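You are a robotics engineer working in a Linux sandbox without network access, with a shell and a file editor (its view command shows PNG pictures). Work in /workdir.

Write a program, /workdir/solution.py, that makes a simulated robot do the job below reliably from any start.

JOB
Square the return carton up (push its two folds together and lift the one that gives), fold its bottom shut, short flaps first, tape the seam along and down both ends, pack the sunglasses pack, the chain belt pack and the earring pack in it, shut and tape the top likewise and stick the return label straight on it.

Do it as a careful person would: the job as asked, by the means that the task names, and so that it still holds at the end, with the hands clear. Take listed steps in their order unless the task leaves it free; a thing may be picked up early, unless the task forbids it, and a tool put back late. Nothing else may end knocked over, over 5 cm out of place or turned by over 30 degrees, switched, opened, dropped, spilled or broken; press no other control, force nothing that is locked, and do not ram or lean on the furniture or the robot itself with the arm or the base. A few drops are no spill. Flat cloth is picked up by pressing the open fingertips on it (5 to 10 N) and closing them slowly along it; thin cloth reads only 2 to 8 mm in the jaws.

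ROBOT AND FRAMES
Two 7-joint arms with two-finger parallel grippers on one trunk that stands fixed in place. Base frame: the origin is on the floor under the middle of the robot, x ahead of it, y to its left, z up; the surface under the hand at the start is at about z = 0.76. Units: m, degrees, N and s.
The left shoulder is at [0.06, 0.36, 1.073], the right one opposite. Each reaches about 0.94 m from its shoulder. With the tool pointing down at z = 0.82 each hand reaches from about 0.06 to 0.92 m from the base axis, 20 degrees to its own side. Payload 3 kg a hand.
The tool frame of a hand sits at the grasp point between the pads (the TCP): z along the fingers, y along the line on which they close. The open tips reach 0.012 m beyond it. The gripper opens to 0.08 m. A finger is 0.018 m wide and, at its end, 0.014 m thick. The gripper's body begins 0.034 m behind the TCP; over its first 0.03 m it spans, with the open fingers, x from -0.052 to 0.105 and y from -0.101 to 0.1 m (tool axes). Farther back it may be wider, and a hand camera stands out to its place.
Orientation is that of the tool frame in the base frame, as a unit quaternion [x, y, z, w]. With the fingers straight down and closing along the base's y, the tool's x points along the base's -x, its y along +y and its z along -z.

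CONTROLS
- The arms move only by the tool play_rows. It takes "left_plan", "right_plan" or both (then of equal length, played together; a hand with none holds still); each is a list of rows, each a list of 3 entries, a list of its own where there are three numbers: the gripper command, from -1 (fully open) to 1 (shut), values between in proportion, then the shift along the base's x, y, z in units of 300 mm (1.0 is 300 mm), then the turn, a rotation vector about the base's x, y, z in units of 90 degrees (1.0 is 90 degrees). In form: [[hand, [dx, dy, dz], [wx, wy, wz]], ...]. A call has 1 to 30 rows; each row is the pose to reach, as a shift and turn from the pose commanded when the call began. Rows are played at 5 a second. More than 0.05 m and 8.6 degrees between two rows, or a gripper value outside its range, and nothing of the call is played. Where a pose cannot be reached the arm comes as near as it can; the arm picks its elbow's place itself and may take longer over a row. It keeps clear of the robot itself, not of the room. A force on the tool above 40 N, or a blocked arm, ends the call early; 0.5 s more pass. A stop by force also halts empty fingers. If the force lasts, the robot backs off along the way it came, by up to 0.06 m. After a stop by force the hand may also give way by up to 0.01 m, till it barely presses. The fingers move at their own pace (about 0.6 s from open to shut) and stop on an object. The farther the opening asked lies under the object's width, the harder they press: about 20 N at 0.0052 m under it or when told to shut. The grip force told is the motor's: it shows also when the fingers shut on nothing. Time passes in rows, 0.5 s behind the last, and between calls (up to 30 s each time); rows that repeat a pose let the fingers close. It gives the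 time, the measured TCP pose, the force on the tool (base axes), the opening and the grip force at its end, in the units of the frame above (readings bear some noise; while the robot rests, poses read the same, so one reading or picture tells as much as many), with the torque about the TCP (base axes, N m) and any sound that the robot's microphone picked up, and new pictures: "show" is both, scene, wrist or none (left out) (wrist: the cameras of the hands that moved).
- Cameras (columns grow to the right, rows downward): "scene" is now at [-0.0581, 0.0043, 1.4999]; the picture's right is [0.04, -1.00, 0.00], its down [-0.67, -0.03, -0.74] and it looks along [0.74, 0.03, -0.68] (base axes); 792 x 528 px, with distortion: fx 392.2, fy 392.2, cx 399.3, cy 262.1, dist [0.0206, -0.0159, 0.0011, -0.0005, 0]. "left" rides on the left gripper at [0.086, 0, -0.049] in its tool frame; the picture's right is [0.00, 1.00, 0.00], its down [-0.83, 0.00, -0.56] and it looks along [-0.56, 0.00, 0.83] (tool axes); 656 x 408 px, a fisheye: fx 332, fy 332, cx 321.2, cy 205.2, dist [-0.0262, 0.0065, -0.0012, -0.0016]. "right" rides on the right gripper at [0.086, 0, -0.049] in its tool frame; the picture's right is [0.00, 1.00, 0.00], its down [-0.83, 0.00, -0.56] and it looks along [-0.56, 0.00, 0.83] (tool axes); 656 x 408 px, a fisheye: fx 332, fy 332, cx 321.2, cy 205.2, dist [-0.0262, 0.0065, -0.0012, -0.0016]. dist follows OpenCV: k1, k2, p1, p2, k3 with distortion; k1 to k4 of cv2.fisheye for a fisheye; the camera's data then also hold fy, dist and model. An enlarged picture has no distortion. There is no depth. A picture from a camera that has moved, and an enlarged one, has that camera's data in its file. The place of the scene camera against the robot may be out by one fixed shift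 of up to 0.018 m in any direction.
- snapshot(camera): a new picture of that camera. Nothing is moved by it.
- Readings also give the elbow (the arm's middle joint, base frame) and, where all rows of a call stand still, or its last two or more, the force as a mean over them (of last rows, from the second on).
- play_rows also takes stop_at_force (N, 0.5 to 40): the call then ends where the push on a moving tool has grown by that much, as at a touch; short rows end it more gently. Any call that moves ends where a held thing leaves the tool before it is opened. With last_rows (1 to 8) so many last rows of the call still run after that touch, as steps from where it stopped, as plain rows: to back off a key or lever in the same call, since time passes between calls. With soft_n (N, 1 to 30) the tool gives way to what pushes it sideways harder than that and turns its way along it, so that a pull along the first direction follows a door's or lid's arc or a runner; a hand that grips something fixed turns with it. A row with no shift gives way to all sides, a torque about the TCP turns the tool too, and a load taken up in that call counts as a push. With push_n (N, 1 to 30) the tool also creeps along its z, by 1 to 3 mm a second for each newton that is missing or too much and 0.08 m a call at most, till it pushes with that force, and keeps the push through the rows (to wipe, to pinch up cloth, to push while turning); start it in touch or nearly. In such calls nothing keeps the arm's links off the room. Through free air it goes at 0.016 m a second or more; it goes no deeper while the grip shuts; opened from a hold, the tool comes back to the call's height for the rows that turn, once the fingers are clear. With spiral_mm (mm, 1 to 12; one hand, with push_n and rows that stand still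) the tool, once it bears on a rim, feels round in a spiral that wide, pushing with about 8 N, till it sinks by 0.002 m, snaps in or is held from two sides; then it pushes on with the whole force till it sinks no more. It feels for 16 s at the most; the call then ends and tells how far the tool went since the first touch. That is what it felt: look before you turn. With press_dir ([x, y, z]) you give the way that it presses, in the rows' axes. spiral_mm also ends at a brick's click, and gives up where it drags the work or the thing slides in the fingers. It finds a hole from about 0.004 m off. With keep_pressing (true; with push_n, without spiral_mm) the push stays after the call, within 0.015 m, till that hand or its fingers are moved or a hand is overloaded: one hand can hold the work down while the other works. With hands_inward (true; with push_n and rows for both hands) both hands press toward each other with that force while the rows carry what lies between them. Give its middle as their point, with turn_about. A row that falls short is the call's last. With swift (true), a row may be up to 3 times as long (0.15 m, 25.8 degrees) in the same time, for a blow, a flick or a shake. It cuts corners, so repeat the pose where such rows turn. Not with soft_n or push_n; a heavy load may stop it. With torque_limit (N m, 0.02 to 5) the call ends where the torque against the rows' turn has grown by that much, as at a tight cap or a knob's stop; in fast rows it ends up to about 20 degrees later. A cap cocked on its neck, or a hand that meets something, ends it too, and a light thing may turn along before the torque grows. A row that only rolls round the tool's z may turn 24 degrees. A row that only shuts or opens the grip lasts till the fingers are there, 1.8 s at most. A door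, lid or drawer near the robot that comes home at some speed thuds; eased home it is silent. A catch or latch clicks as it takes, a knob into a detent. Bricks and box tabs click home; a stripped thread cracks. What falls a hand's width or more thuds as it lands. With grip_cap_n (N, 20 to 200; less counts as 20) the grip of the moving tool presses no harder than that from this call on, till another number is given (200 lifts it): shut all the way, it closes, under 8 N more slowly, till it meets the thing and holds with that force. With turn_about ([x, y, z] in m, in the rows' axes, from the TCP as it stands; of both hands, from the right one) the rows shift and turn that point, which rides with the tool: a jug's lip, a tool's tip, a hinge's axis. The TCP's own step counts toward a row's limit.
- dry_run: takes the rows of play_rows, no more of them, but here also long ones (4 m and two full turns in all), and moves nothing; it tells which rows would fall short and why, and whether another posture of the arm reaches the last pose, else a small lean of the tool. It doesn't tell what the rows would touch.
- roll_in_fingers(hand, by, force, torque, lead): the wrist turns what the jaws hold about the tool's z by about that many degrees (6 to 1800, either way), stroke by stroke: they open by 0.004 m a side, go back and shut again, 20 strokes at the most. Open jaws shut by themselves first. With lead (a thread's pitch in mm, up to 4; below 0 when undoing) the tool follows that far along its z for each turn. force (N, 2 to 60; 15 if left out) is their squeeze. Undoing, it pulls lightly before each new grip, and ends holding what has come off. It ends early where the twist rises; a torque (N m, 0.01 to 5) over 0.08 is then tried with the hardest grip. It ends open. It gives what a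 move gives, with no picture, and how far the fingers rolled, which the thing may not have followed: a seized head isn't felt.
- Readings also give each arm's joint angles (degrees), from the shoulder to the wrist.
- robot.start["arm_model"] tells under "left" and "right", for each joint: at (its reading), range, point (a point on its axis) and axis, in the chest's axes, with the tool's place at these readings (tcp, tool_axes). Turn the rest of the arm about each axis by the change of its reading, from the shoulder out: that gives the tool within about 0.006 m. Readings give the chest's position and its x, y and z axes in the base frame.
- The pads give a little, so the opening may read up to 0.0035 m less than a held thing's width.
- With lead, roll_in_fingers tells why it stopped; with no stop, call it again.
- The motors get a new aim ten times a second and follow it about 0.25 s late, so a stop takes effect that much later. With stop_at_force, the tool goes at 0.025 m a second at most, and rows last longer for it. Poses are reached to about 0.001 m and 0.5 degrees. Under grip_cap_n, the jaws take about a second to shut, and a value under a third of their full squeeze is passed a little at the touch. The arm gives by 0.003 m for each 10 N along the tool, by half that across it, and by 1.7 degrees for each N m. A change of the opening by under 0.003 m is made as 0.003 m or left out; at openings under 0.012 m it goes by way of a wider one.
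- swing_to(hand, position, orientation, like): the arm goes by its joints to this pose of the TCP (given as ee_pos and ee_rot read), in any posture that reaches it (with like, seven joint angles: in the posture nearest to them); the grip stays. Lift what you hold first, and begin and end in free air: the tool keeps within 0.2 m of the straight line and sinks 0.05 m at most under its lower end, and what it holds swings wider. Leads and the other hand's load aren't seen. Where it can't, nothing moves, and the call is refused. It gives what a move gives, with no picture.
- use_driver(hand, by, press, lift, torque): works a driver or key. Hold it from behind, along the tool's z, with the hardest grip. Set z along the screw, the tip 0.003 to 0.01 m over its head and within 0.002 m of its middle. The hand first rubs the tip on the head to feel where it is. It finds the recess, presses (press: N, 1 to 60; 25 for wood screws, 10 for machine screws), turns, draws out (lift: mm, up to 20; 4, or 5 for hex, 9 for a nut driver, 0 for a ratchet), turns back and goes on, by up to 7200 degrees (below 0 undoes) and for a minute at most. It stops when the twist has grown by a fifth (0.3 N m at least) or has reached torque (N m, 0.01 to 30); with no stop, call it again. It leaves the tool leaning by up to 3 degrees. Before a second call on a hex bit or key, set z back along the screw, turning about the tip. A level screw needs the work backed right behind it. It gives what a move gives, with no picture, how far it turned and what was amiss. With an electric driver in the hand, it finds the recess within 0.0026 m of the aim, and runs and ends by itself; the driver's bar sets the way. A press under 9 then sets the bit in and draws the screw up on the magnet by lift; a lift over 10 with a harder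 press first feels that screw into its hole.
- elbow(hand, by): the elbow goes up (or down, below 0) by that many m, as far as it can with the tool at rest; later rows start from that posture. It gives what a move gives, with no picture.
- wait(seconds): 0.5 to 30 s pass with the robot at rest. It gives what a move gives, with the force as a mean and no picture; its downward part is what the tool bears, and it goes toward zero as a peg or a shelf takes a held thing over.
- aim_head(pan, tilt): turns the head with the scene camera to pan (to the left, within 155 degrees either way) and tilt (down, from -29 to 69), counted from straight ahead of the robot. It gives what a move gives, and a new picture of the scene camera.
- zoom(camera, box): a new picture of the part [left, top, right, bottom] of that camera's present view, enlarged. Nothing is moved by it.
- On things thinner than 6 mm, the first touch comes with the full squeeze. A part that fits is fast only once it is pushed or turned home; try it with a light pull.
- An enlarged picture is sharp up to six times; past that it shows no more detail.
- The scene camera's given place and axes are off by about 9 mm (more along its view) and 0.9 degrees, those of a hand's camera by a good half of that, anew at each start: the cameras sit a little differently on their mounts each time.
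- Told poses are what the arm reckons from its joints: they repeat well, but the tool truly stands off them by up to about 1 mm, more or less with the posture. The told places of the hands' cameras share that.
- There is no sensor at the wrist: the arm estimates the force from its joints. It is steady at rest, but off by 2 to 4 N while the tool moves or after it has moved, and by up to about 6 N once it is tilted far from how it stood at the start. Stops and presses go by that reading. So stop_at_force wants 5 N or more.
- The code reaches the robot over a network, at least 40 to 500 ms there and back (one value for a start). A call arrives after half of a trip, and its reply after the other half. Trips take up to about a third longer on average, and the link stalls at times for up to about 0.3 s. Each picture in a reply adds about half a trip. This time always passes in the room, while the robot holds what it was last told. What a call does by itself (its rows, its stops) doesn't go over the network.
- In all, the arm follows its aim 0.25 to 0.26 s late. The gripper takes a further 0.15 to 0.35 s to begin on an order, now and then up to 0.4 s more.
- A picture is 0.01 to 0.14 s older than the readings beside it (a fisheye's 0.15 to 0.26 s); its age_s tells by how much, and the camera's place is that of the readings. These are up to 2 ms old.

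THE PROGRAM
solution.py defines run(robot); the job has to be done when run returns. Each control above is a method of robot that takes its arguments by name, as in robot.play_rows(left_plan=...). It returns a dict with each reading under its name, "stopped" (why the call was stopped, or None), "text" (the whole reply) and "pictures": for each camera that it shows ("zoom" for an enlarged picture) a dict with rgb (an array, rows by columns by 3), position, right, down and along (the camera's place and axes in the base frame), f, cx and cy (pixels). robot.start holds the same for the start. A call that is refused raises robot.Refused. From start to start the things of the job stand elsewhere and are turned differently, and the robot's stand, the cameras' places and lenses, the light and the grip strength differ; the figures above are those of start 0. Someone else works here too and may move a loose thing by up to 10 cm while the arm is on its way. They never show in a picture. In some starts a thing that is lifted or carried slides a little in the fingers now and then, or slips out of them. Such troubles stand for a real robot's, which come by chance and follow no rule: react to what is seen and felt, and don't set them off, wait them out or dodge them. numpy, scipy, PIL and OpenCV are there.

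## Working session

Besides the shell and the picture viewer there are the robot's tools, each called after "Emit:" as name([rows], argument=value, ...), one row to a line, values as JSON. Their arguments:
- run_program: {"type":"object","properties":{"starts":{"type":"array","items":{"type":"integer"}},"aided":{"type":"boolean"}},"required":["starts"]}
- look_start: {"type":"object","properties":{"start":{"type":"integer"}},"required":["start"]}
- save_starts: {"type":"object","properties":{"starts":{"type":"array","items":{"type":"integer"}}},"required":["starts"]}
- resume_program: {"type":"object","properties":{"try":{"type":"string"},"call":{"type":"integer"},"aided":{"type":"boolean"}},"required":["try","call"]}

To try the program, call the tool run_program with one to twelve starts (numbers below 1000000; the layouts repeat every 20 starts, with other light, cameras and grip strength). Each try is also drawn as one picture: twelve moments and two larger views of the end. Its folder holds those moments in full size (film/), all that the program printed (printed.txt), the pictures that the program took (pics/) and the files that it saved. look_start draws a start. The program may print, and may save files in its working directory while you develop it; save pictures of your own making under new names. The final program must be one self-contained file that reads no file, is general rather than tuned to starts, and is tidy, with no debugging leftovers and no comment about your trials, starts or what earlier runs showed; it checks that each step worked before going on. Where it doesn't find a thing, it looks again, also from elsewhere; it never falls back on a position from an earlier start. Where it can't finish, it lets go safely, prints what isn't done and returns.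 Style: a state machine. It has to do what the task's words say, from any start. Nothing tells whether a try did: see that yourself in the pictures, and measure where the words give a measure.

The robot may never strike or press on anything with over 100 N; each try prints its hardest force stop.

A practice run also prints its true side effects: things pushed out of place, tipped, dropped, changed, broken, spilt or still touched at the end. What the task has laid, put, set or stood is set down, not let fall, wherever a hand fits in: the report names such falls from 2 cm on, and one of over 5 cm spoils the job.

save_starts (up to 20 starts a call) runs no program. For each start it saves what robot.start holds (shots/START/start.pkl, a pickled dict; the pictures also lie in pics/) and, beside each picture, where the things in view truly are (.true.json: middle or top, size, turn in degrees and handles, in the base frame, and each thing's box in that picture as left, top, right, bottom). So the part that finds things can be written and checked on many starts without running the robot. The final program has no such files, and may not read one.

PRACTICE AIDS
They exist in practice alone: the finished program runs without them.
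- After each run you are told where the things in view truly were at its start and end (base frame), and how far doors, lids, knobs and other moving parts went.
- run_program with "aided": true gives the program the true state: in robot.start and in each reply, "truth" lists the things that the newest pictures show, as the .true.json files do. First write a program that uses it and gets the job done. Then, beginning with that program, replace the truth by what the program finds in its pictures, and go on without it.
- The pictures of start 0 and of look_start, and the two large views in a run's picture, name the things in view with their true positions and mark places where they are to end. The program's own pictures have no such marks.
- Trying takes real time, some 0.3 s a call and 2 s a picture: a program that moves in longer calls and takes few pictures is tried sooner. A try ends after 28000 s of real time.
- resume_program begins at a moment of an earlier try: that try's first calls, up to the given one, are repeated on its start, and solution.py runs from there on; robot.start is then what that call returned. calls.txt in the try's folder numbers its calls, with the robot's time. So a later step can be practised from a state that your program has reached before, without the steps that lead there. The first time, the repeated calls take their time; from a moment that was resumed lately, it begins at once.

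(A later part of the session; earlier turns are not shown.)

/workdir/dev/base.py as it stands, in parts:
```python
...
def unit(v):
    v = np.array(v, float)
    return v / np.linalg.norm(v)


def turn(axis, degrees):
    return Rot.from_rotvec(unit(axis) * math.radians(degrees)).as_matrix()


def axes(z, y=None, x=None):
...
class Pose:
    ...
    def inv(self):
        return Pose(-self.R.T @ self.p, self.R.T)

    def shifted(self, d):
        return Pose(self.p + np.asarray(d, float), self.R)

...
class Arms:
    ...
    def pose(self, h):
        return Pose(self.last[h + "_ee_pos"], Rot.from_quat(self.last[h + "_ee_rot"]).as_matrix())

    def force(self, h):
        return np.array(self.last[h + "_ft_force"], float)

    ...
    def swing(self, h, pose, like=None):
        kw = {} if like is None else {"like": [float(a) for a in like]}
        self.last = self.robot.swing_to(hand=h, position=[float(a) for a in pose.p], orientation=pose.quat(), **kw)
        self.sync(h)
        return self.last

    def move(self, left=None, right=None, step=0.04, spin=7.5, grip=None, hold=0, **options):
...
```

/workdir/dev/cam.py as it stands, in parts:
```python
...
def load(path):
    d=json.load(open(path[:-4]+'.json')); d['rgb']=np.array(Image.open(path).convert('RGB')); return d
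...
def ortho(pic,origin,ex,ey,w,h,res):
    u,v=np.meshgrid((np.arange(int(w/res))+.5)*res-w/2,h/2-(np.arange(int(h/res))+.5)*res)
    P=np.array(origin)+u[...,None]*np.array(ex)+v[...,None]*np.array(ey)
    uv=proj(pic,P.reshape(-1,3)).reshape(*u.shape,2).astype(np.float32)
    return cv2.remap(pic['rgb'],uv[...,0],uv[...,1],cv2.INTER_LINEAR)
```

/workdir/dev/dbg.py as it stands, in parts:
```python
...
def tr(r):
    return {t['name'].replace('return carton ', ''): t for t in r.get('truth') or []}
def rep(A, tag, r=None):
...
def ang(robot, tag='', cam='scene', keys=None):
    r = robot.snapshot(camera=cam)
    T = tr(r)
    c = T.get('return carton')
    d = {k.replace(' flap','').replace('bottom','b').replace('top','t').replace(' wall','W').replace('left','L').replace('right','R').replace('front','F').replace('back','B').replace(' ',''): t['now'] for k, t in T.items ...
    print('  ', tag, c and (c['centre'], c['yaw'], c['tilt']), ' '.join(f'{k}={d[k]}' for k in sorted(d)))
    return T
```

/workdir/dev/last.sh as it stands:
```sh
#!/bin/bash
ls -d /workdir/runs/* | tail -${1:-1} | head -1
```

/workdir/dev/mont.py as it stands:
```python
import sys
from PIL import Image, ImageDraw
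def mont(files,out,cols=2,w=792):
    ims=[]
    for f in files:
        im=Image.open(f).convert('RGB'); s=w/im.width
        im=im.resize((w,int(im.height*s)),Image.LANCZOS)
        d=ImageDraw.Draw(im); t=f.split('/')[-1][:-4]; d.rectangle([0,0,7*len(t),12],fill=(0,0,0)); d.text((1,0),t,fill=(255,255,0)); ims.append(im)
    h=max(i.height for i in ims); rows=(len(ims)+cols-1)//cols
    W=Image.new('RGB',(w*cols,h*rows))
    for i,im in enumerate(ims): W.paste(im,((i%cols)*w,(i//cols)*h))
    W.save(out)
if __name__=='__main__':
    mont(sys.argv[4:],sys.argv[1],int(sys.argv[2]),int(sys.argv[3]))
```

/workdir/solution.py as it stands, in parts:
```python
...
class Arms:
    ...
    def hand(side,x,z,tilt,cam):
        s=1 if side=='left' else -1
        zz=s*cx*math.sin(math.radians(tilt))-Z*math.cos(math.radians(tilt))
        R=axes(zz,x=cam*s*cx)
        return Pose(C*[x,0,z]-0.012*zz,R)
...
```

View /workdir/pics/a.png

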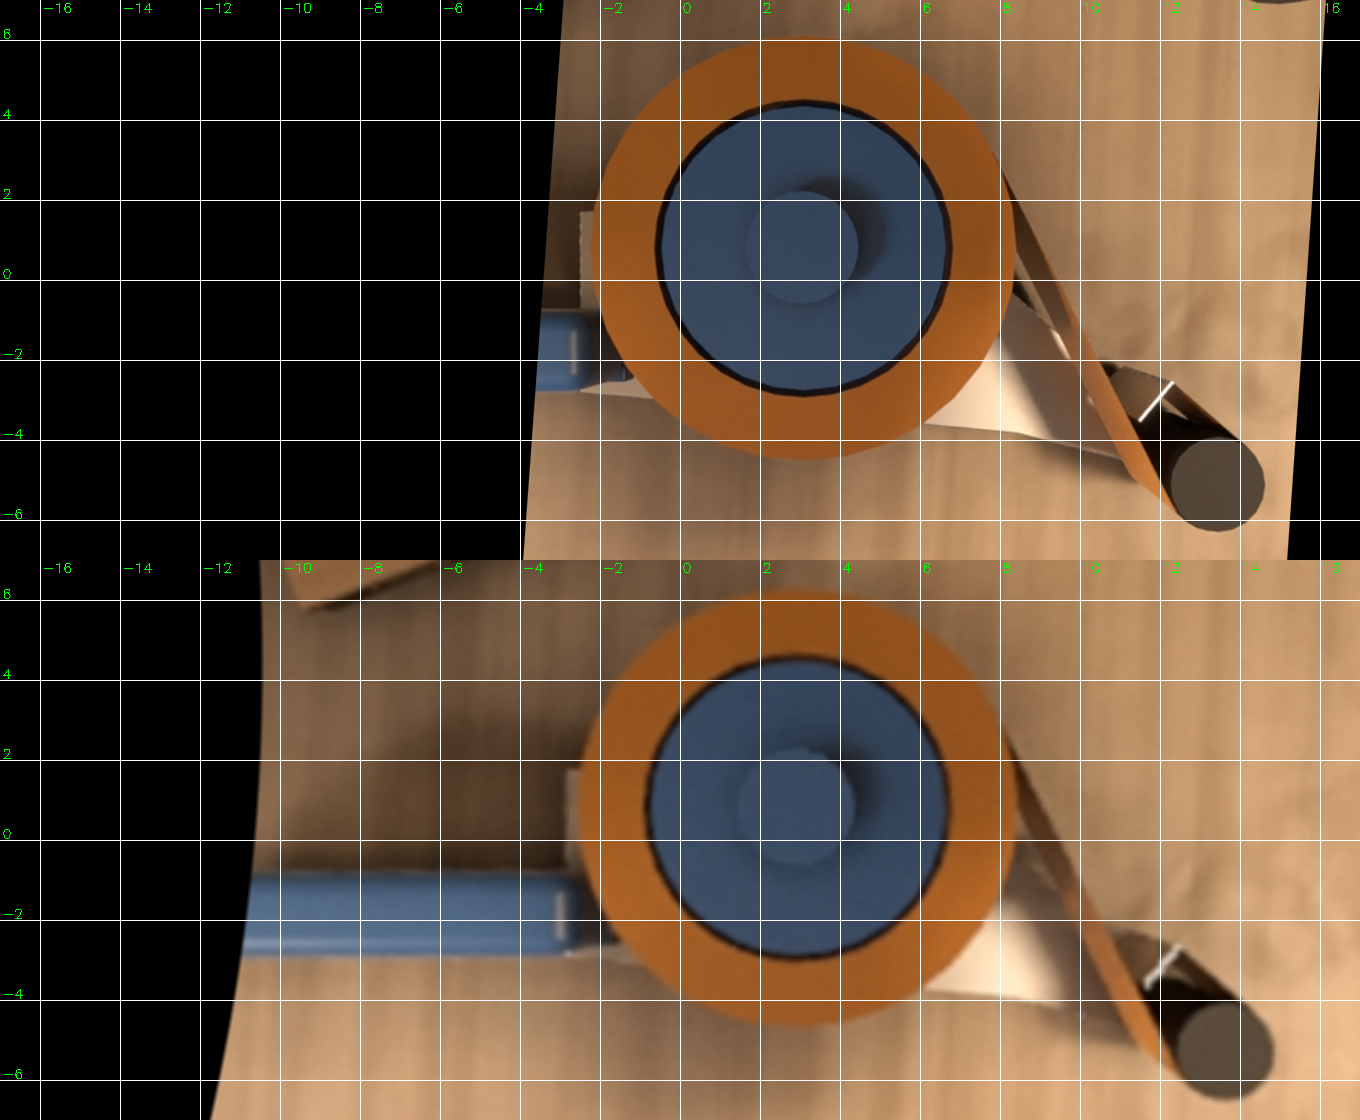

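```bash
cd /workdir
cat >> dev/dbg.py <<'E'
def look_pose(cam,target,up):
    a=unit(np.array(target)-np.array(cam))
    d=-np.array(up,float); d=unit(d-a*(d@a)); r=np.cross(d,a)
    C=np.stack([r,d,a],1)
    Ct=np.array([[0,1,0],[-0.827,0,-0.5622],[-0.5622,0,0.827]]).T
    R=C@Ct.T
    return Pose(np.array(cam)-R@np.array([0.086,0,-0.049]),R)
def zoom_at(robot, cam, P, half, pic=None):
    pic = pic or robot.snapshot(camera=cam)['pictures'][cam]
    c = np.array([pic['right'], pic['down'], pic['along']]) @ (np.array(P) - pic['position'])
    if pic.get('model') == 'fisheye':
        th = math.atan2(math.hypot(c[0], c[1]), c[2]); k = th / max(1e-9, math.hypot(c[0], c[1]))
    else: k = 1 / c[2]
    u, v = pic['cx'] + pic['f'] * k * c[0], pic['cy'] + pic['f'] * k * c[1]
    s = half / np.linalg.norm(c) * pic['f']
    H, W = pic['rgb'].shape[:2]
    box = [int(max(0, u - s)), int(max(0, v - s * .66)), int(min(W, u + s)), int(min(H, v + s * .66))]
    return robot.zoom(camera=cam, box=box)
E
cat > dev/e2.py <<'E'
ROLLER=np.array([0.137,-0.051,0]); RR=0.0115
def gun_at(point,N,m,n):
    c,s=math.cos(math.radians(n)),math.sin(math.radians(n))
    xg=-c*N+s*m; yg=-s*N-c*m
    R=np.stack([xg,yg,np.cross(xg,yg)],1)
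    return Pose(np.array(point)+RR*N-R@ROLLER,R)
def run(robot):
    A=Arms(robot)
    T=tr(robot.start)
    # portraits
    for R in (axes(-Z,x=-X),axes(-Z,x=-Y),axes(Y,x=Z)):
        A.swing('right',Pose([0.45,-0.2,1.05],R))
        if R[0,0]<-0.9: A.swing('left',look_pose([0.45,0.12,1.1],[0.45,-0.2,1.1],[0,0,-1]))
        zoom_at(robot,'left',[0.45,-0.2,1.1],0.2)
    g=T['blue tape gun']; G=Pose(g['centre'],turn(Z,g['yaw']))
    H=Pose([-0.055,-0.0175,0.003],axes(-Z,x=-X))
    A.swing('right',(G*H).shifted(Z*0.12))
    A.move(right=(G*H).shifted(Z*0.06),grip={'right':0.05})
    A.move(right=G*H,step=0.02,hold=2); rep(A,'at')
    A.move(grip={'right':0},hold=5); rep(A,'grip'); print(A.last['right_gripper_force'])
    A.move(right=A.aim['right'].shifted(Z*0.15),step=0.015,hold=3); rep(A,'lift'); print(A.last['right_ft_torque'])
    r=robot.snapshot(camera='scene'); print(tr(r).get('blue tape gun'))
    c=T['return carton']
    P=np.array([c['centre'][0]+0.07,c['centre'][1]-0.1,0.773])
    A.swing('left',look_pose([P[0]-0.05,P[1]+0.26,0.93],P-X*0.05+Z*0.03,[0,0,-1]))
    m=-X
    A.move(right=[A.aim['right'].shifted(Z*0.1),gun_at(P+Z*0.1,Z,m,-10)*H],step=0.03,spin=6); rep(A,'above'); print(A.last['text'])
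    r=robot.snapshot(camera='scene'); print(tr(r).get('blue tape gun'), gun_at(P+Z*0.1,Z,m,-10).p)
    A.move(right=gun_at(P+Z*0.02,Z,m,-10)*H,step=0.02,hold=2); rep(A,'near')
    pic=robot.snapshot(camera='left')['pictures']['left']
    see=lambda: zoom_at(robot,'left',P-X*0.05+Z*0.03,0.13,pic)
    see()
    for d in (0.008,0.004,0,-0.003,-0.006):
        A.move(right=gun_at(P+Z*d,Z,m,-10)*H,step=0.005,hold=2); rep(A,f'press {d}')
        if A.force('right')[2]>5: break
    see()
    for s in (0.03,0.06,0.1):
        A.move(right=gun_at(P+Z*d+m*s,Z,m,-10)*H,step=0.008,hold=2); rep(A,f'roll {s}')
    see()
    for n in (10,30):
        A.move(right=gun_at(P+Z*d+m*s,Z,m,n)*H,step=0.015,spin=4,hold=2); rep(A,f'tilt {n}')
    see()
    A.move(right=gun_at(P+Z*0.02+m*s,Z,m,30)*H,step=0.005,spin=4,hold=2); rep(A,f'up'); see()
    A.move(right=gun_at(P+Z*0.04+m*(s+0.03),Z,m,50)*H,step=0.008,spin=4,hold=2); rep(A,f'up'); see()
    A.move(right=gun_at(P+Z*0.06+m*(s+0.03),Z,m,70)*H,step=0.008,spin=4,hold=2); rep(A,f'up'); see()
    A.move(right=gun_at(P+Z*0.1+m*(s+0.05),Z,m,80)*H,step=0.008,spin=4,hold=2); rep(A,f'up'); see()
    ang(robot)
E
cat dev/base.py dev/dbg.py dev/e2.py > solution.py
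```

```text
(no output)
```

Emit:
run_program(starts=[4], aided=true)

```text
start 4: the program ran to its end; ended at 77 s after 44 calls; force stops 0; side effects: return gun is still touched; picture: runs/008_start4/film.png
truly, at the start (base frame, m): return carton middle [0.576, -0.169, 0.762], turned -93.0 degrees; sunglasses pack middle [0.717, 0.073, 0.78], turned -89.0 degrees; return carton inside top [0.531, -0.167, 0.843], turned -93.0 degrees; chain belt pack middle [0.533, 0.075, 0.778], turned 137.0 degrees; earring pack middle [0.537, 0.192, 0.774], turned -92.0 degrees; return label middle [0.673, 0.253, 0.835], turned -119.0 degrees; return carton back wall middle [0.567, -0.329, 0.771], turned to 178.0 degrees (shut 90.0, open 0.0); return carton back top flap middle [0.659, -0.334, 0.771], turned to 0.0 degrees (shut 90.0, open 0.0); return carton back bottom flap middle [0.476, -0.324, 0.771], turned to 0.0 degrees (shut 90.0, open 0.0); return carton right bottom flap middle [0.478, -0.354, 0.765], turned to -0.0 degrees (shut 90.0, open 0.0); return carton front top flap middle [0.667, -0.174, 0.762], turned to 0.0 degrees (shut 90.0, open 0.0); return carton left wall middle [0.577, -0.139, 0.768], turned to 2.0 degrees (shut 90.0, open 0.0); blue tape gun middle [0.654, -0.563, 0.789], turned 19.0 degrees; return carton front bottom flap middle [0.484, -0.164, 0.762], turned to 0.0 degrees (shut 90.0, open 0.0); return carton left top flap middle [0.664, -0.144, 0.768], turned to 0.0 degrees (shut 90.0, open 0.0); return carton left bottom flap middle [0.49, -0.135, 0.768], turned to 0.0 degrees (shut 90.0, open 0.0)
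truly, at the end (base frame, m): return carton middle [0.576, -0.169, 0.762], turned -93.0 degrees; sunglasses pack middle [0.717, 0.073, 0.78], turned -89.0 degrees; return carton inside top [0.531, -0.167, 0.843], turned -93.0 degrees; chain belt pack middle [0.533, 0.075, 0.778], turned 137.0 degrees; earring pack middle [0.537, 0.192, 0.774], turned -92.0 degrees; return label middle [0.673, 0.253, 0.835], turned -119.0 degrees; blue tape gun middle [0.65, -0.233, 0.86], turned 143.0 degrees; return carton back top flap middle [0.659, -0.333, 0.771], turned to 0.4 degrees (shut 90.0, open 0.0); return carton right top flap middle [0.653, -0.363, 0.765], turned to -0.0 degrees (shut 90.0, open 0.0); return carton front top flap middle [0.667, -0.174, 0.762], turned to 0.0 degrees (shut 90.0, open 0.0); return carton left wall middle [0.577, -0.139, 0.768], turned to 2.0 degrees (shut 90.0, open 0.0); return carton left top flap middle [0.664, -0.144, 0.768], turned to 0.4 degrees (shut 90.0, open 0.0); return carton back wall middle [0.567, -0.329, 0.771], turned to 178.0 degrees (shut 90.0, open 0.0); return carton left bottom flap middle [0.49, -0.135, 0.768], turned to 0.0 degrees (shut 90.0, open 0.0); return carton front bottom flap middle [0.484, -0.164, 0.762], turned to 0.0 degrees (shut 90.0, open 0.0); leaflet middle [0.92, -0.2, 0.893], turned -90.0 degrees
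truly, parts that move: return carton back wall turns from 90 (shut) to 0 (open) degrees: 178 at the start, 178 to 178 on the way, 178 at the end; return carton back top flap turns from 90 (shut) to 0 (open) degrees: 0 at the start, 0 to 0.4 on the way, 0.4 at the end; return carton back bottom flap turns from 90 (shut) to 0 (open) degrees: 0 at the start, 0 to 0 on the way, 0 at the end; return carton right bottom flap turns from 90 (shut) to 0 (open) degrees: -0 at the start, -0 to -0 on the way, -0 at the end; return carton front top flap turns from 90 (shut) to 0 (open) degrees: 0 at the start, 0 to 0 on the way, 0 at the end; return carton left wall turns from 90 (shut) to 0 (open) degrees: 2 at the start, 2 to 2 on the way, 2 at the end; return carton front bottom flap turns from 90 (shut) to 0 (open) degrees: 0 at the start, 0 to 0 on the way, 0 at the end; return carton left top flap turns from 90 (shut) to 0 (open) degrees: 0 at the start, 0 to 0.4 on the way, 0.4 at the end
_opening: 0.022
right_gripper_force: 23.5
right_joint angles: [-14.3, 21.8, 1.8, 110.2, 80.6, 98.9, 37.7]
right_elbow: [0.2488, -0.4058, 1.3361]
right joints allow a turn about the tool's z of: [80.0, -240.0]
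chest position: [0.0002, -0.0, 1.073]
chest axes: [[1.0, 0.0, -0.0002], [0.0, 1.0, 0.0002], [0.0002, -0.0002, 1.0]]
head pan, tilt: [-1.6, 46.7]
{'name': 'blue tape gun', 'centre': [0.671, -0.233, 1.039], 'size': [0.307, 0.125, 0.058], 'yaw': 77.0, 'tilt': 126, 'foot_top_z': [0.89, 1.187], 'handles': [[0.641, -0.289, 1.109]]} [ 0.6724354  -0.269       1.02827472]
near t=41.0 rt=60 | l [0.596 -0.108 0.930] F[-0.9 1.9 -0.5] o0.0800 | r [0.646 -0.272 0.999] F[-1.6 -0.5 -2.8] o0.0220
press 0.008 t=44.3 rt=67 | l [0.596 -0.108 0.930] F[-0.9 1.8 -0.5] o0.0800 | r [0.646 -0.272 0.988] F[-2.3 -1.3 -3.2] o0.0220
press 0.004 t=45.9 rt=70 | l [0.596 -0.108 0.930] F[-0.8 1.7 -0.5] o0.0800 | r [0.645 -0.272 0.984] F[-0.4 -1.6 -3.8] o0.0220
press 0 t=47.4 rt=73 | l [0.596 -0.108 0.930] F[-1.0 1.9 -0.5] o0.0800 | r [0.645 -0.272 0.979] F[-2.1 -0.2 -1.8] o0.0220
press -0.003 t=48.9 rt=75 | l [0.596 -0.108 0.930] F[-1.0 1.8 -0.5] o0.0800 | r [0.645 -0.272 0.977] F[-1.9 0.4 -2.4] o0.0220
press -0.006 t=50.5 rt=77 | l [0.596 -0.108 0.930] F[-0.9 1.6 -0.5] o0.0800 | r [0.645 -0.272 0.974] F[-1.5 -0.2 -3.0] o0.0220
roll 0.03 t=53.3 rt=83 | l [0.596 -0.108 0.930] F[-0.8 1.6 -0.6] o0.0800 | r [0.616 -0.272 0.973] F[-1.3 -1.6 -4.1] o0.0220
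roll 0.06 t=55.5 rt=86 | l [0.596 -0.108 0.930] F[-1.1 1.6 -0.5] o0.0800 | r [0.586 -0.272 0.973] F[-1.5 -1.1 -3.1] o0.0220
roll 0.1 t=57.8 rt=91 | l [0.596 -0.108 0.930] F[-0.6 2.1 -0.7] o0.0800 | r [0.546 -0.272 0.973] F[-0.9 -1.5 -3.5] o0.0220
tilt 10 t=60.8 rt=96 | l [0.596 -0.108 0.930] F[-0.2 2.2 -0.5] o0.0800 | r [0.612 -0.272 0.961] F[-2.0 -2.2 -3.4] o0.0220
tilt 30 t=63.1 rt=100 | l [0.596 -0.108 0.930] F[0.2 2.2 -1.2] o0.0800 | r [0.671 -0.272 0.928] F[-0.3 -1.4 -1.8] o0.0220
up t=66.3 rt=106 | l [0.596 -0.108 0.930] F[0.2 2.3 -1.2] o0.0800 | r [0.671 -0.272 0.953] F[-0.2 -0.6 -2.6] o0.0220
up t=69.3 rt=111 | l [0.596 -0.108 0.930] F[0.7 2.6 -1.6] o0.0800 | r [0.685 -0.271 0.922] F[-1.7 -2.2 -2.2] o0.0220
up t=72.7 rt=118 | l [0.596 -0.108 0.930] F[0.1 2.2 -1.9] o0.0800 | r [0.708 -0.272 0.880] F[-0.9 -1.2 2.6] o0.0220
up t=75.3 rt=125 | l [0.596 -0.108 0.930] F[0.9 2.4 -2.0] o0.0800 | r [0.691 -0.272 0.885] F[-0.9 -0.4 -5.8] o0.0220
    ([0.576, -0.169, 0.762], -93.0, 0) BW=178.0 Bb=0.0 Bt=0.4 Fb=0.0 Ft=0.0 LW=2.0 Lb=0.0 Lt=0.4
```

```bash
cd /workdir; R=$(dev/last.sh); head -8 $R/printed.txt | cut -c1-250; Zs=($R/pics/*zoom.png); python3 dev/mont.py pics/a.png 3 520 ${Zs[@]:0:9}
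```

```text
at t=21.9 rt=25 | l [0.450 0.031 1.144] F[-0.2 2.0 -1.1] o0.0800 | r [0.608 -0.597 0.792] F[0.5 1.0 0.4] o0.0501
grip t=24.4 rt=28 | l [0.450 0.031 1.144] F[-0.4 1.9 -1.2] o0.0800 | r [0.608 -0.597 0.792] F[-0.6 1.5 0.5] o0.0220
22.5
lift t=28.2 rt=35 | l [0.450 0.031 1.144] F[0.3 1.7 -0.5] o0.0800 | r [0.607 -0.598 0.942] F[-1.4 0.0 -2.6] o0.0220
[-0.13, 0.21, 0.07]
{'name': 'blue tape gun', 'centre': [0.645, -0.567, 0.906], 'size': [0.307, 0.125, 0.058], 'yaw': 19.0, 'tilt': 35, 'foot_top_z': [0.795, 1.017], 'handles': [[0.578, -0.608, 0.959]]}
above t=38.2 rt=54 | l [0.596 -0.108 0.930] F[-1.4 1.6 -0.4] o0.0800 | r [0.646 -0.272 1.079] F[-2.1 -1.7 -3.3] o0.0220
time: 38.2
```

View /workdir/pics/a.png

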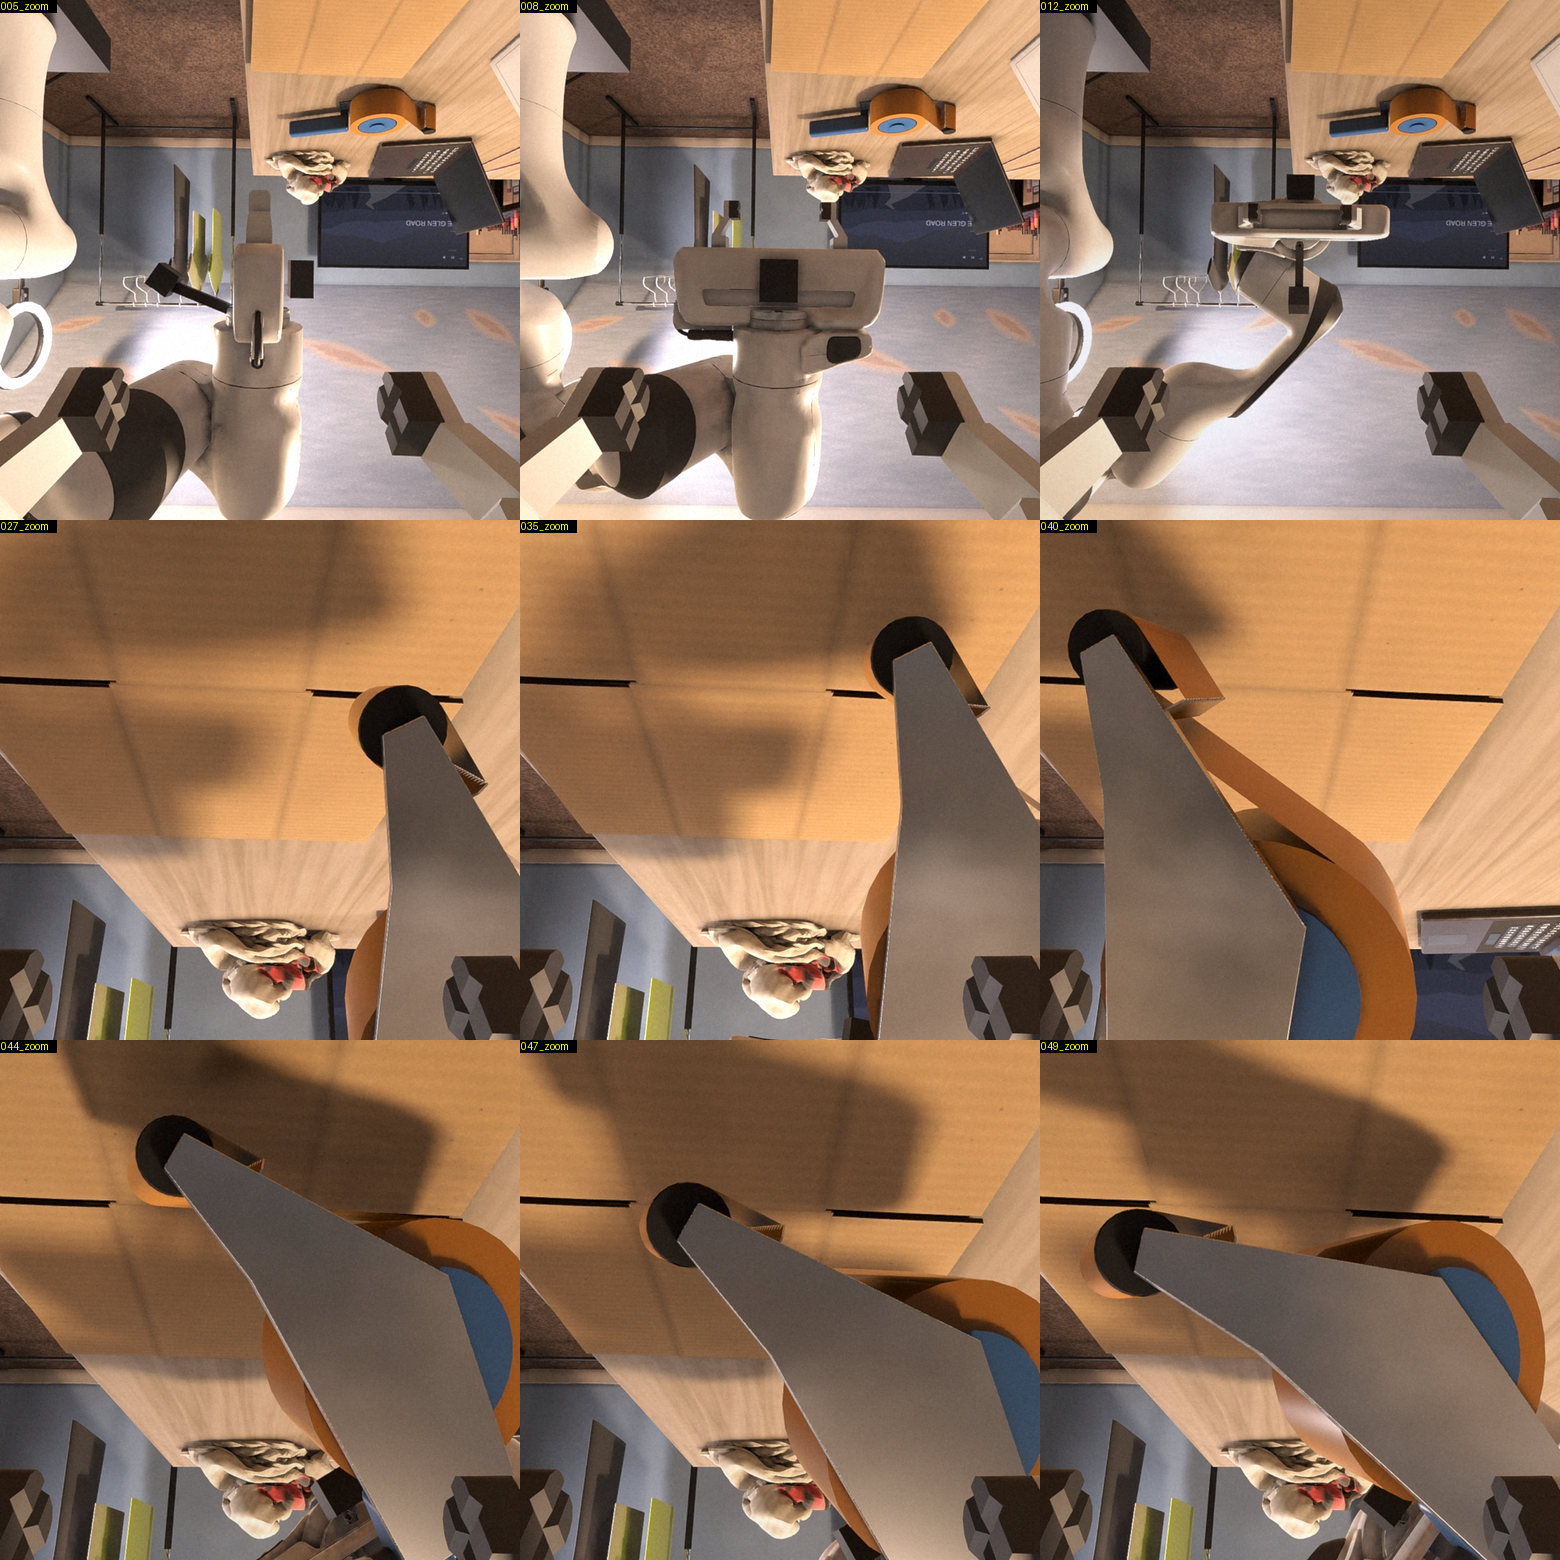

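```bash
cd /workdir; cat >> dev/cam.py <<'E'
def grid(im,w,h,res,step=2):
    im=im.copy()
    for k in range(-40,41,step):
        x=int((k*0.01+w/2)/res)
        if 0<=x<im.shape[1]: im[:,x]=(im[:,x]*0.4+np.array([0,150,0])).astype(np.uint8); cv2.putText(im,str(k),(x+2,12),0,0.4,(0,255,0))
        y=int((h/2-k*0.01)/res)
        if 0<=y<im.shape[0]: im[y]=(im[y]*0.4+np.array([0,150,0])).astype(np.uint8); cv2.putText(im,str(k),(2,y-2),0,0.4,(0,255,0))
    return im
E
python3 - <<'E'
import sys; sys.path.insert(0,'/workdir/dev')
from cam import *
import math
a=math.radians(4); ex=np.array([math.cos(a),math.sin(a),0]); ey=np.array([-math.sin(a),math.cos(a),0])
pic=load('/workdir/runs/003_start3/pics/026_zoom.png')
im=grid(ortho(pic,np.array([0.554,-0.502,0.76])-0.0285*ey-0.05*ex+[0,0,0.03],ex,[0,0,1],0.16,0.1,0.000125*2),0.16,0.1,0.00025,1)
ims=[im]
P='/workdir/runs/008_start4/pics/'
a=grid(ortho(load(P+'005_zoom.png'),[0.45,-0.2,1.13],[-1,0,0],[0,0,1],0.3,0.26,0.0005),0.3,0.26,0.0005)
b=grid(ortho(load(P+'008_zoom.png'),[0.45,-0.2,1.13],[-1,0,0],[0,0,1],0.3,0.26,0.0005),0.3,0.26,0.0005)
W=np.zeros((920,1200,3),np.uint8); W[:400,:640]=im; W[400:,:600]=a; W[400:,600:]=b
Image.fromarray(W).save('/workdir/pics/a.png')
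E
```

```text
(no output)
```

View /workdir/pics/a.png

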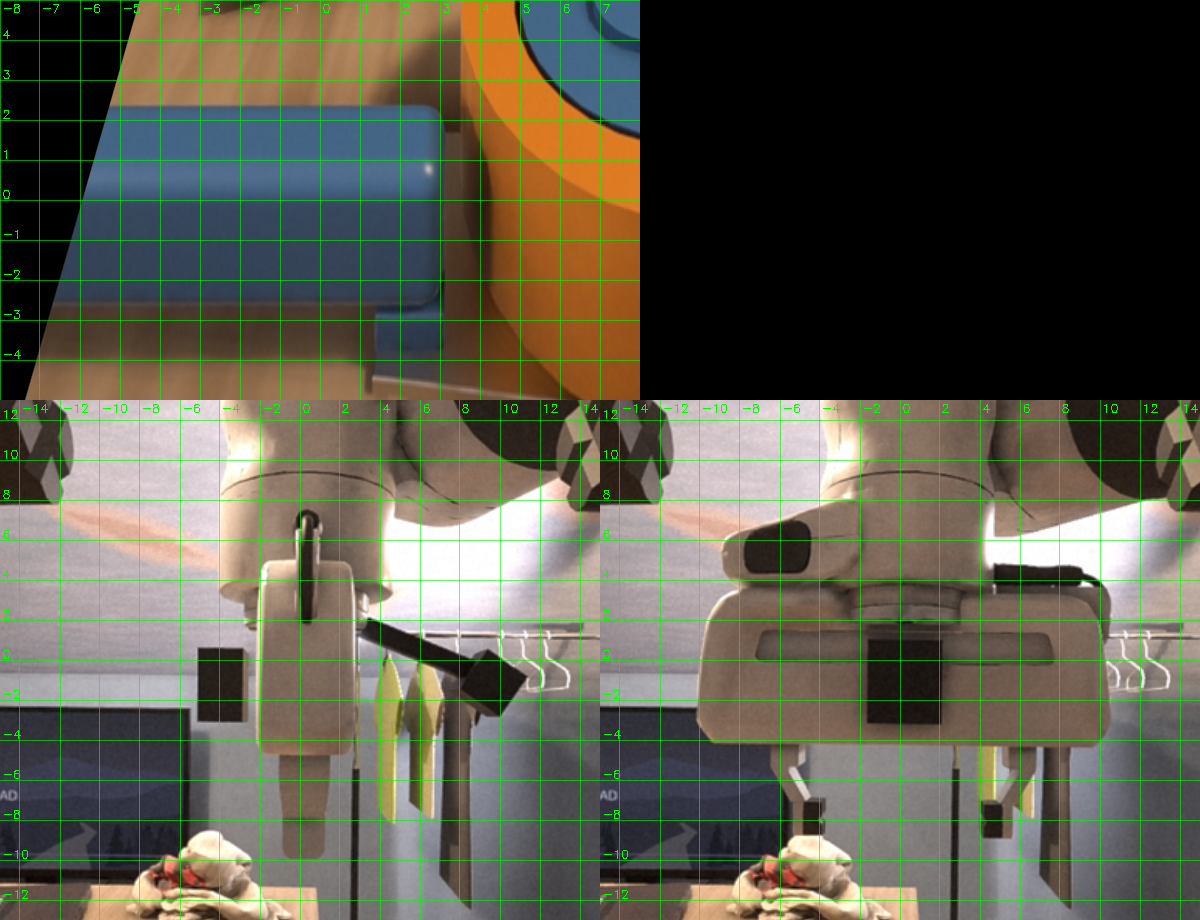

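```bash
cd /workdir
cat > dev/e2.py <<'E'
ROLLER=np.array([0.137,-0.051,0]); RR=0.0115
def gun_at(point,N,m,n):
    c,s=math.cos(math.radians(n)),math.sin(math.radians(n))
    xg=-c*N+s*m; yg=-s*N-c*m
    R=np.stack([xg,yg,np.cross(xg,yg)],1)
    return Pose(np.array(point)+RR*N-R@ROLLER,R)
def gun_true(robot,A,H):
    g=tr(robot.snapshot(camera='scene')).get('blue tape gun')
    if g:
        Gi=(A.pose('right')*H.inv()).inv()
        print('   gun off centre',np.round(Gi*g['centre'],4),'handle',np.round(Gi*g['handles'][0]-[-0.0935,-0.0175,0],4),g['tilt'])
def run(robot):
    A=Arms(robot)
    T=tr(robot.start)
    g=T['blue tape gun']; G=Pose(g['centre'],turn(Z,g['yaw']))
    t=math.radians(28)
    H=Pose([-0.047,-0.0175,-0.002],axes([math.sin(t),0,-math.cos(t)],x=X))
    A.swing('right',(G*H).shifted(Z*0.12),like=[-10,10,-10,120,0,60,-170]); print(A.last['right_joint angles'])
    A.move(right=(G*H).shifted(Z*0.06),grip={'right':0.045})
    A.move(right=G*H,step=0.01,hold=2); rep(A,'at')
    A.move(grip={'right':0},hold=5); rep(A,'grip'); print(A.last['right_gripper_force'])
    A.move(right=A.aim['right'].shifted(Z*0.15),step=0.015,hold=3,show='wrist'); rep(A,'lift'); print(A.last['right_ft_torque'])
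    gun_true(robot,A,H)
    c=T['return carton']
    P=np.array([c['centre'][0]+0.07,c['centre'][1]-0.1,0.773])
    A.swing('left',look_pose([P[0]-0.05,P[1]+0.26,0.88],P-X*0.05+Z*0.0,[0,0,-1]))
    m=-X
    A.move(right=[A.aim['right'].shifted(Z*0.1),gun_at(P+Z*0.1,Z,m,-10)*H],step=0.03,spin=6); rep(A,'above'); print(A.last['right_joint angles'])
    gun_true(robot,A,H)
    A.move(right=gun_at(P+Z*0.02,Z,m,-10)*H,step=0.02,hold=2); rep(A,'near')
    pic=robot.snapshot(camera='left')['pictures']['left']
    see=lambda: zoom_at(robot,'left',P-X*0.05+Z*0.02,0.12,pic)
    F0=A.force('right')
    for d in (0.006,0.003,0,-0.003,-0.006,-0.009,-0.012):
        A.move(right=gun_at(P+Z*d,Z,m,-10)*H,step=0.005,hold=2); rep(A,f'press {d}')
        if (A.force('right')-F0)[2]>7: break
    see()
    for s in (0.03,0.06,0.1):
        A.move(right=gun_at(P+Z*d+m*s,Z,m,-10)*H,step=0.008,hold=2); rep(A,f'roll {s}')
    see(); gun_true(robot,A,H)
    for n in (10,30):
        A.move(right=gun_at(P+Z*d+m*s,Z,m,n)*H,step=0.015,spin=4,hold=2); rep(A,f'tilt {n}')
    see(); gun_true(robot,A,H)
    A.move(right=gun_at(P+Z*0.02+m*s,Z,m,30)*H,step=0.005,spin=4,hold=2); rep(A,f'up'); see()
    A.move(right=gun_at(P+Z*0.04+m*(s+0.03),Z,m,50)*H,step=0.008,spin=4,hold=2); rep(A,f'up'); see()
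    A.move(right=gun_at(P+Z*0.07+m*(s+0.05),Z,m,70)*H,step=0.008,spin=4,hold=2); rep(A,f'up'); see()
    ang(robot)
E
cat dev/base.py dev/dbg.py dev/e2.py > solution.py
```

```text
(no output)
```

Emit:
run_program(starts=[4], aided=true)

```text
start 4: the program ran to its end; ended at 56 s after 30 calls; force stops 0; side effects: return gun is still touched; picture: runs/009_start4/film.png
truly, at the start (base frame, m): return carton middle [0.576, -0.169, 0.762], turned -93.0 degrees; sunglasses pack middle [0.717, 0.073, 0.78], turned -89.0 degrees; return carton inside top [0.531, -0.167, 0.843], turned -93.0 degrees; chain belt pack middle [0.533, 0.075, 0.778], turned 137.0 degrees; earring pack middle [0.537, 0.192, 0.774], turned -92.0 degrees; return label middle [0.673, 0.253, 0.835], turned -119.0 degrees; return carton back wall middle [0.567, -0.329, 0.771], turned to 178.0 degrees (shut 90.0, open 0.0); return carton back top flap middle [0.659, -0.334, 0.771], turned to 0.0 degrees (shut 90.0, open 0.0); return carton back bottom flap middle [0.476, -0.324, 0.771], turned to 0.0 degrees (shut 90.0, open 0.0); return carton right bottom flap middle [0.478, -0.354, 0.765], turned to -0.0 degrees (shut 90.0, open 0.0); return carton front top flap middle [0.667, -0.174, 0.762], turned to 0.0 degrees (shut 90.0, open 0.0); return carton left wall middle [0.577, -0.139, 0.768], turned to 2.0 degrees (shut 90.0, open 0.0); blue tape gun middle [0.654, -0.563, 0.789], turned 19.0 degrees; return carton front bottom flap middle [0.484, -0.164, 0.762], turned to 0.0 degrees (shut 90.0, open 0.0); return carton left top flap middle [0.664, -0.144, 0.768], turned to 0.0 degrees (shut 90.0, open 0.0); return carton left bottom flap middle [0.49, -0.135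, 0.768], turned to 0.0 degrees (shut 90.0, open 0.0)
truly, at the end (base frame, m): return carton middle [0.576, -0.169, 0.762], turned -93.0 degrees; sunglasses pack middle [0.717, 0.073, 0.78], turned -89.0 degrees; return carton inside top [0.531, -0.167, 0.843], turned -93.0 degrees; chain belt pack middle [0.533, 0.075, 0.778], turned 137.0 degrees; earring pack middle [0.537, 0.192, 0.774], turned -92.0 degrees; return label middle [0.673, 0.253, 0.835], turned -119.0 degrees; blue tape gun middle [0.642, -0.271, 0.853], turned -177.0 degrees; return carton left wall middle [0.577, -0.139, 0.768], turned to 2.0 degrees (shut 90.0, open 0.0); return carton back top flap middle [0.658, -0.334, 0.771], turned to 0.5 degrees (shut 90.0, open 0.0); return carton left top flap middle [0.664, -0.144, 0.768], turned to 0.0 degrees (shut 90.0, open 0.0); return carton front top flap middle [0.667, -0.174, 0.762], turned to 0.0 degrees (shut 90.0, open 0.0); return carton left bottom flap middle [0.49, -0.135, 0.768], turned to 0.0 degrees (shut 90.0, open 0.0); return carton back wall middle [0.567, -0.329, 0.771], turned to 178.0 degrees (shut 90.0, open 0.0); return carton front bottom flap middle [0.484, -0.164, 0.762], turned to 0.0 degrees (shut 90.0, open 0.0); return carton back bottom flap middle [0.476, -0.324, 0.771], turned to 0.0 degrees (shut 90.0, open 0.0); leaflet middle [0.92, -0.2, 0.893], turned -90.0 degrees
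truly, parts that move: return carton back wall turns from 90 (shut) to 0 (open) degrees: 178 at the start, 178 to 178 on the way, 178 at the end; return carton back top flap turns from 90 (shut) to 0 (open) degrees: 0 at the start, 0 to 0.5 on the way, 0.5 at the end; return carton back bottom flap turns from 90 (shut) to 0 (open) degrees: 0 at the start, 0 to 0 on the way, 0 at the end; return carton right bottom flap turns from 90 (shut) to 0 (open) degrees: -0 at the start, -0 to -0 on the way, -0 at the end; return carton front top flap turns from 90 (shut) to 0 (open) degrees: 0 at the start, 0 to 0 on the way, 0 at the end; return carton left wall turns from 90 (shut) to 0 (open) degrees: 2 at the start, 2 to 2 on the way, 2 at the end; return carton front bottom flap turns from 90 (shut) to 0 (open) degrees: 0 at the start, 0 to 0 on the way, 0 at the end; return carton left top flap turns from 90 (shut) to 0 (open) degrees: 0 at the start, 0 to 0 on the way, 0 at the end
[-103.3, 75.5, 80.9, 122.6, -81.1, 46.7, -182.7]
at t=9.2 rt=8 | l [0.480 0.194 1.101] F[0.7 0.2 -0.7] o0.0800 | r [0.615 -0.595 0.788] F[-0.1 1.3 4.4] o0.0450
grip t=11.7 rt=13 | l [0.480 0.194 1.101] F[0.5 0.4 -0.6] o0.0800 | r [0.615 -0.594 0.787] F[-1.1 -1.2 1.3] o0.0220
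23.0
lift t=15.2 rt=21 | l [0.480 0.194 1.101] F[0.7 0.6 -1.0] o0.0800 | r [0.616 -0.594 0.937] F[-1.7 0.7 -3.0] o0.0220
[-0.29, 0.18, -0.1]
   gun off centre [ 0.0004 -0.0006  0.0012] handle [ 0.0001 -0.0005 -0.0033] 2
above t=25.2 rt=41 | l [0.596 -0.108 0.886] F[0.0 -1.5 0.3] o0.0800 | r [0.648 -0.267 1.071] F[-1.2 -2.1 -2.8] o0.0220
[-78.8, 67.5, 90.1, 119.4, -7.7, 46.3, -89.9]
   gun off centre [ 0.0012 -0.0004  0.0022] handle [ 0.0013  0.0005 -0.0024] 87
near t=28.0 rt=47 | l [0.596 -0.108 0.886] F[-0.1 -1.5 0.3] o0.0800 | r [0.648 -0.267 0.991] F[-1.3 0.1 -2.3] o0.0220
press 0.006 t=30.6 rt=53 | l [0.596 -0.108 0.886] F[-0.1 -1.6 0.5] o0.0800 | r [0.648 -0.266 0.978] F[-1.5 0.3 -3.2] o0.0220
press 0.003 t=32.2 rt=56 | l [0.596 -0.108 0.886] F[0.0 -1.6 0.3] o0.0800 | r [0.648 -0.266 0.978] F[-1.3 -0.3 5.5] o0.0220
roll 0.03 t=35.0 rt=63 | l [0.596 -0.108 0.886] F[-0.6 -1.3 0.6] o0.0800 | r [0.618 -0.267 0.978] F[1.4 -0.4 7.7] o0.0220
roll 0.06 t=37.1 rt=68 | l [0.596 -0.108 0.886] F[-0.6 -1.3 0.6] o0.0800 | r [0.589 -0.267 0.977] F[0.7 -0.3 9.7] o0.0220
roll 0.1 t=39.4 rt=74 | l [0.596 -0.108 0.886] F[-1.1 -1.2 1.1] o0.0800 | r [0.548 -0.267 0.978] F[0.7 0.0 9.6] o0.0220
   gun off centre [ 0.0007 -0.0002  0.0019] handle [ 0.0015 -0.0001 -0.0022] 87
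tilt 10 t=43.1 rt=83 | l [0.596 -0.108 0.886] F[-1.6 -1.9 0.2] o0.0800 | r [0.611 -0.267 0.965] F[-2.6 0.5 4.3] o0.0220
tilt 30 t=45.4 rt=88 | l [0.596 -0.107 0.886] F[-1.8 -0.8 0.6] o0.0800 | r [0.667 -0.266 0.930] F[-0.5 -1.3 -0.3] o0.0221
   gun off centre [ 0.0011 -0.0001  0.0025] handle [ 0.0012  0.0007 -0.0022] 87
up t=48.9 rt=97 | l [0.596 -0.108 0.886] F[-1.7 -0.9 0.5] o0.0800 | r [0.667 -0.266 0.947] F[-1.3 0.3 -5.0] o0.0220
up t=51.9 rt=104 | l [0.596 -0.108 0.886] F[-1.1 -0.8 0.1] o0.0800 | r [0.679 -0.266 0.917] F[-2.2 -0.4 -3.7] o0.0220
up t=54.9 rt=111 | l [0.596 -0.108 0.886] F[-1.4 -0.6 -0.4] o0.0800 | r [0.681 -0.267 0.886] F[-1.0 -0.4 -4.9] o0.0220
    ([0.576, -0.169, 0.762], -93.0, 0) BW=178.0 Bb=0.0 Bt=0.5 Fb=0.0 Ft=0.0 LW=2.0 Lb=0.0 Lt=0.0
```

```bash
cd /workdir; R=$(dev/last.sh); head -12 $R/printed.txt | sed 's/| l [^|]*|/|/' | cut -c1-200; Zs=($R/pics/*zoom.png); python3 dev/mont.py pics/a.png 3 480 ${Zs[@]:0:6}
```

```text
[-103.3, 75.5, 80.9, 122.6, -81.1, 46.7, -182.7]
at t=9.2 rt=8 | r [0.615 -0.595 0.788] F[-0.1 1.3 4.4] o0.0450
grip t=11.7 rt=13 | r [0.615 -0.594 0.787] F[-1.1 -1.2 1.3] o0.0220
23.0
lift t=15.2 rt=21 | r [0.616 -0.594 0.937] F[-1.7 0.7 -3.0] o0.0220
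[-0.29, 0.18, -0.1]
   gun off centre [ 0.0004 -0.0006  0.0012] handle [ 0.0001 -0.0005 -0.0033] 2
above t=25.2 rt=41 | r [0.648 -0.267 1.071] F[-1.2 -2.1 -2.8] o0.0220
[-78.8, 67.5, 90.1, 119.4, -7.7, 46.3, -89.9]
   gun off centre [ 0.0012 -0.0004  0.0022] handle [ 0.0013  0.0005 -0.0024] 87
near t=28.0 rt=47 | r [0.648 -0.267 0.991] F[-1.3 0.1 -2.3] o0.0220
press 0.006 t=30.6 rt=53 | r [0.648 -0.266 0.978] F[-1.5 0.3 -3.2] o0.0220
```

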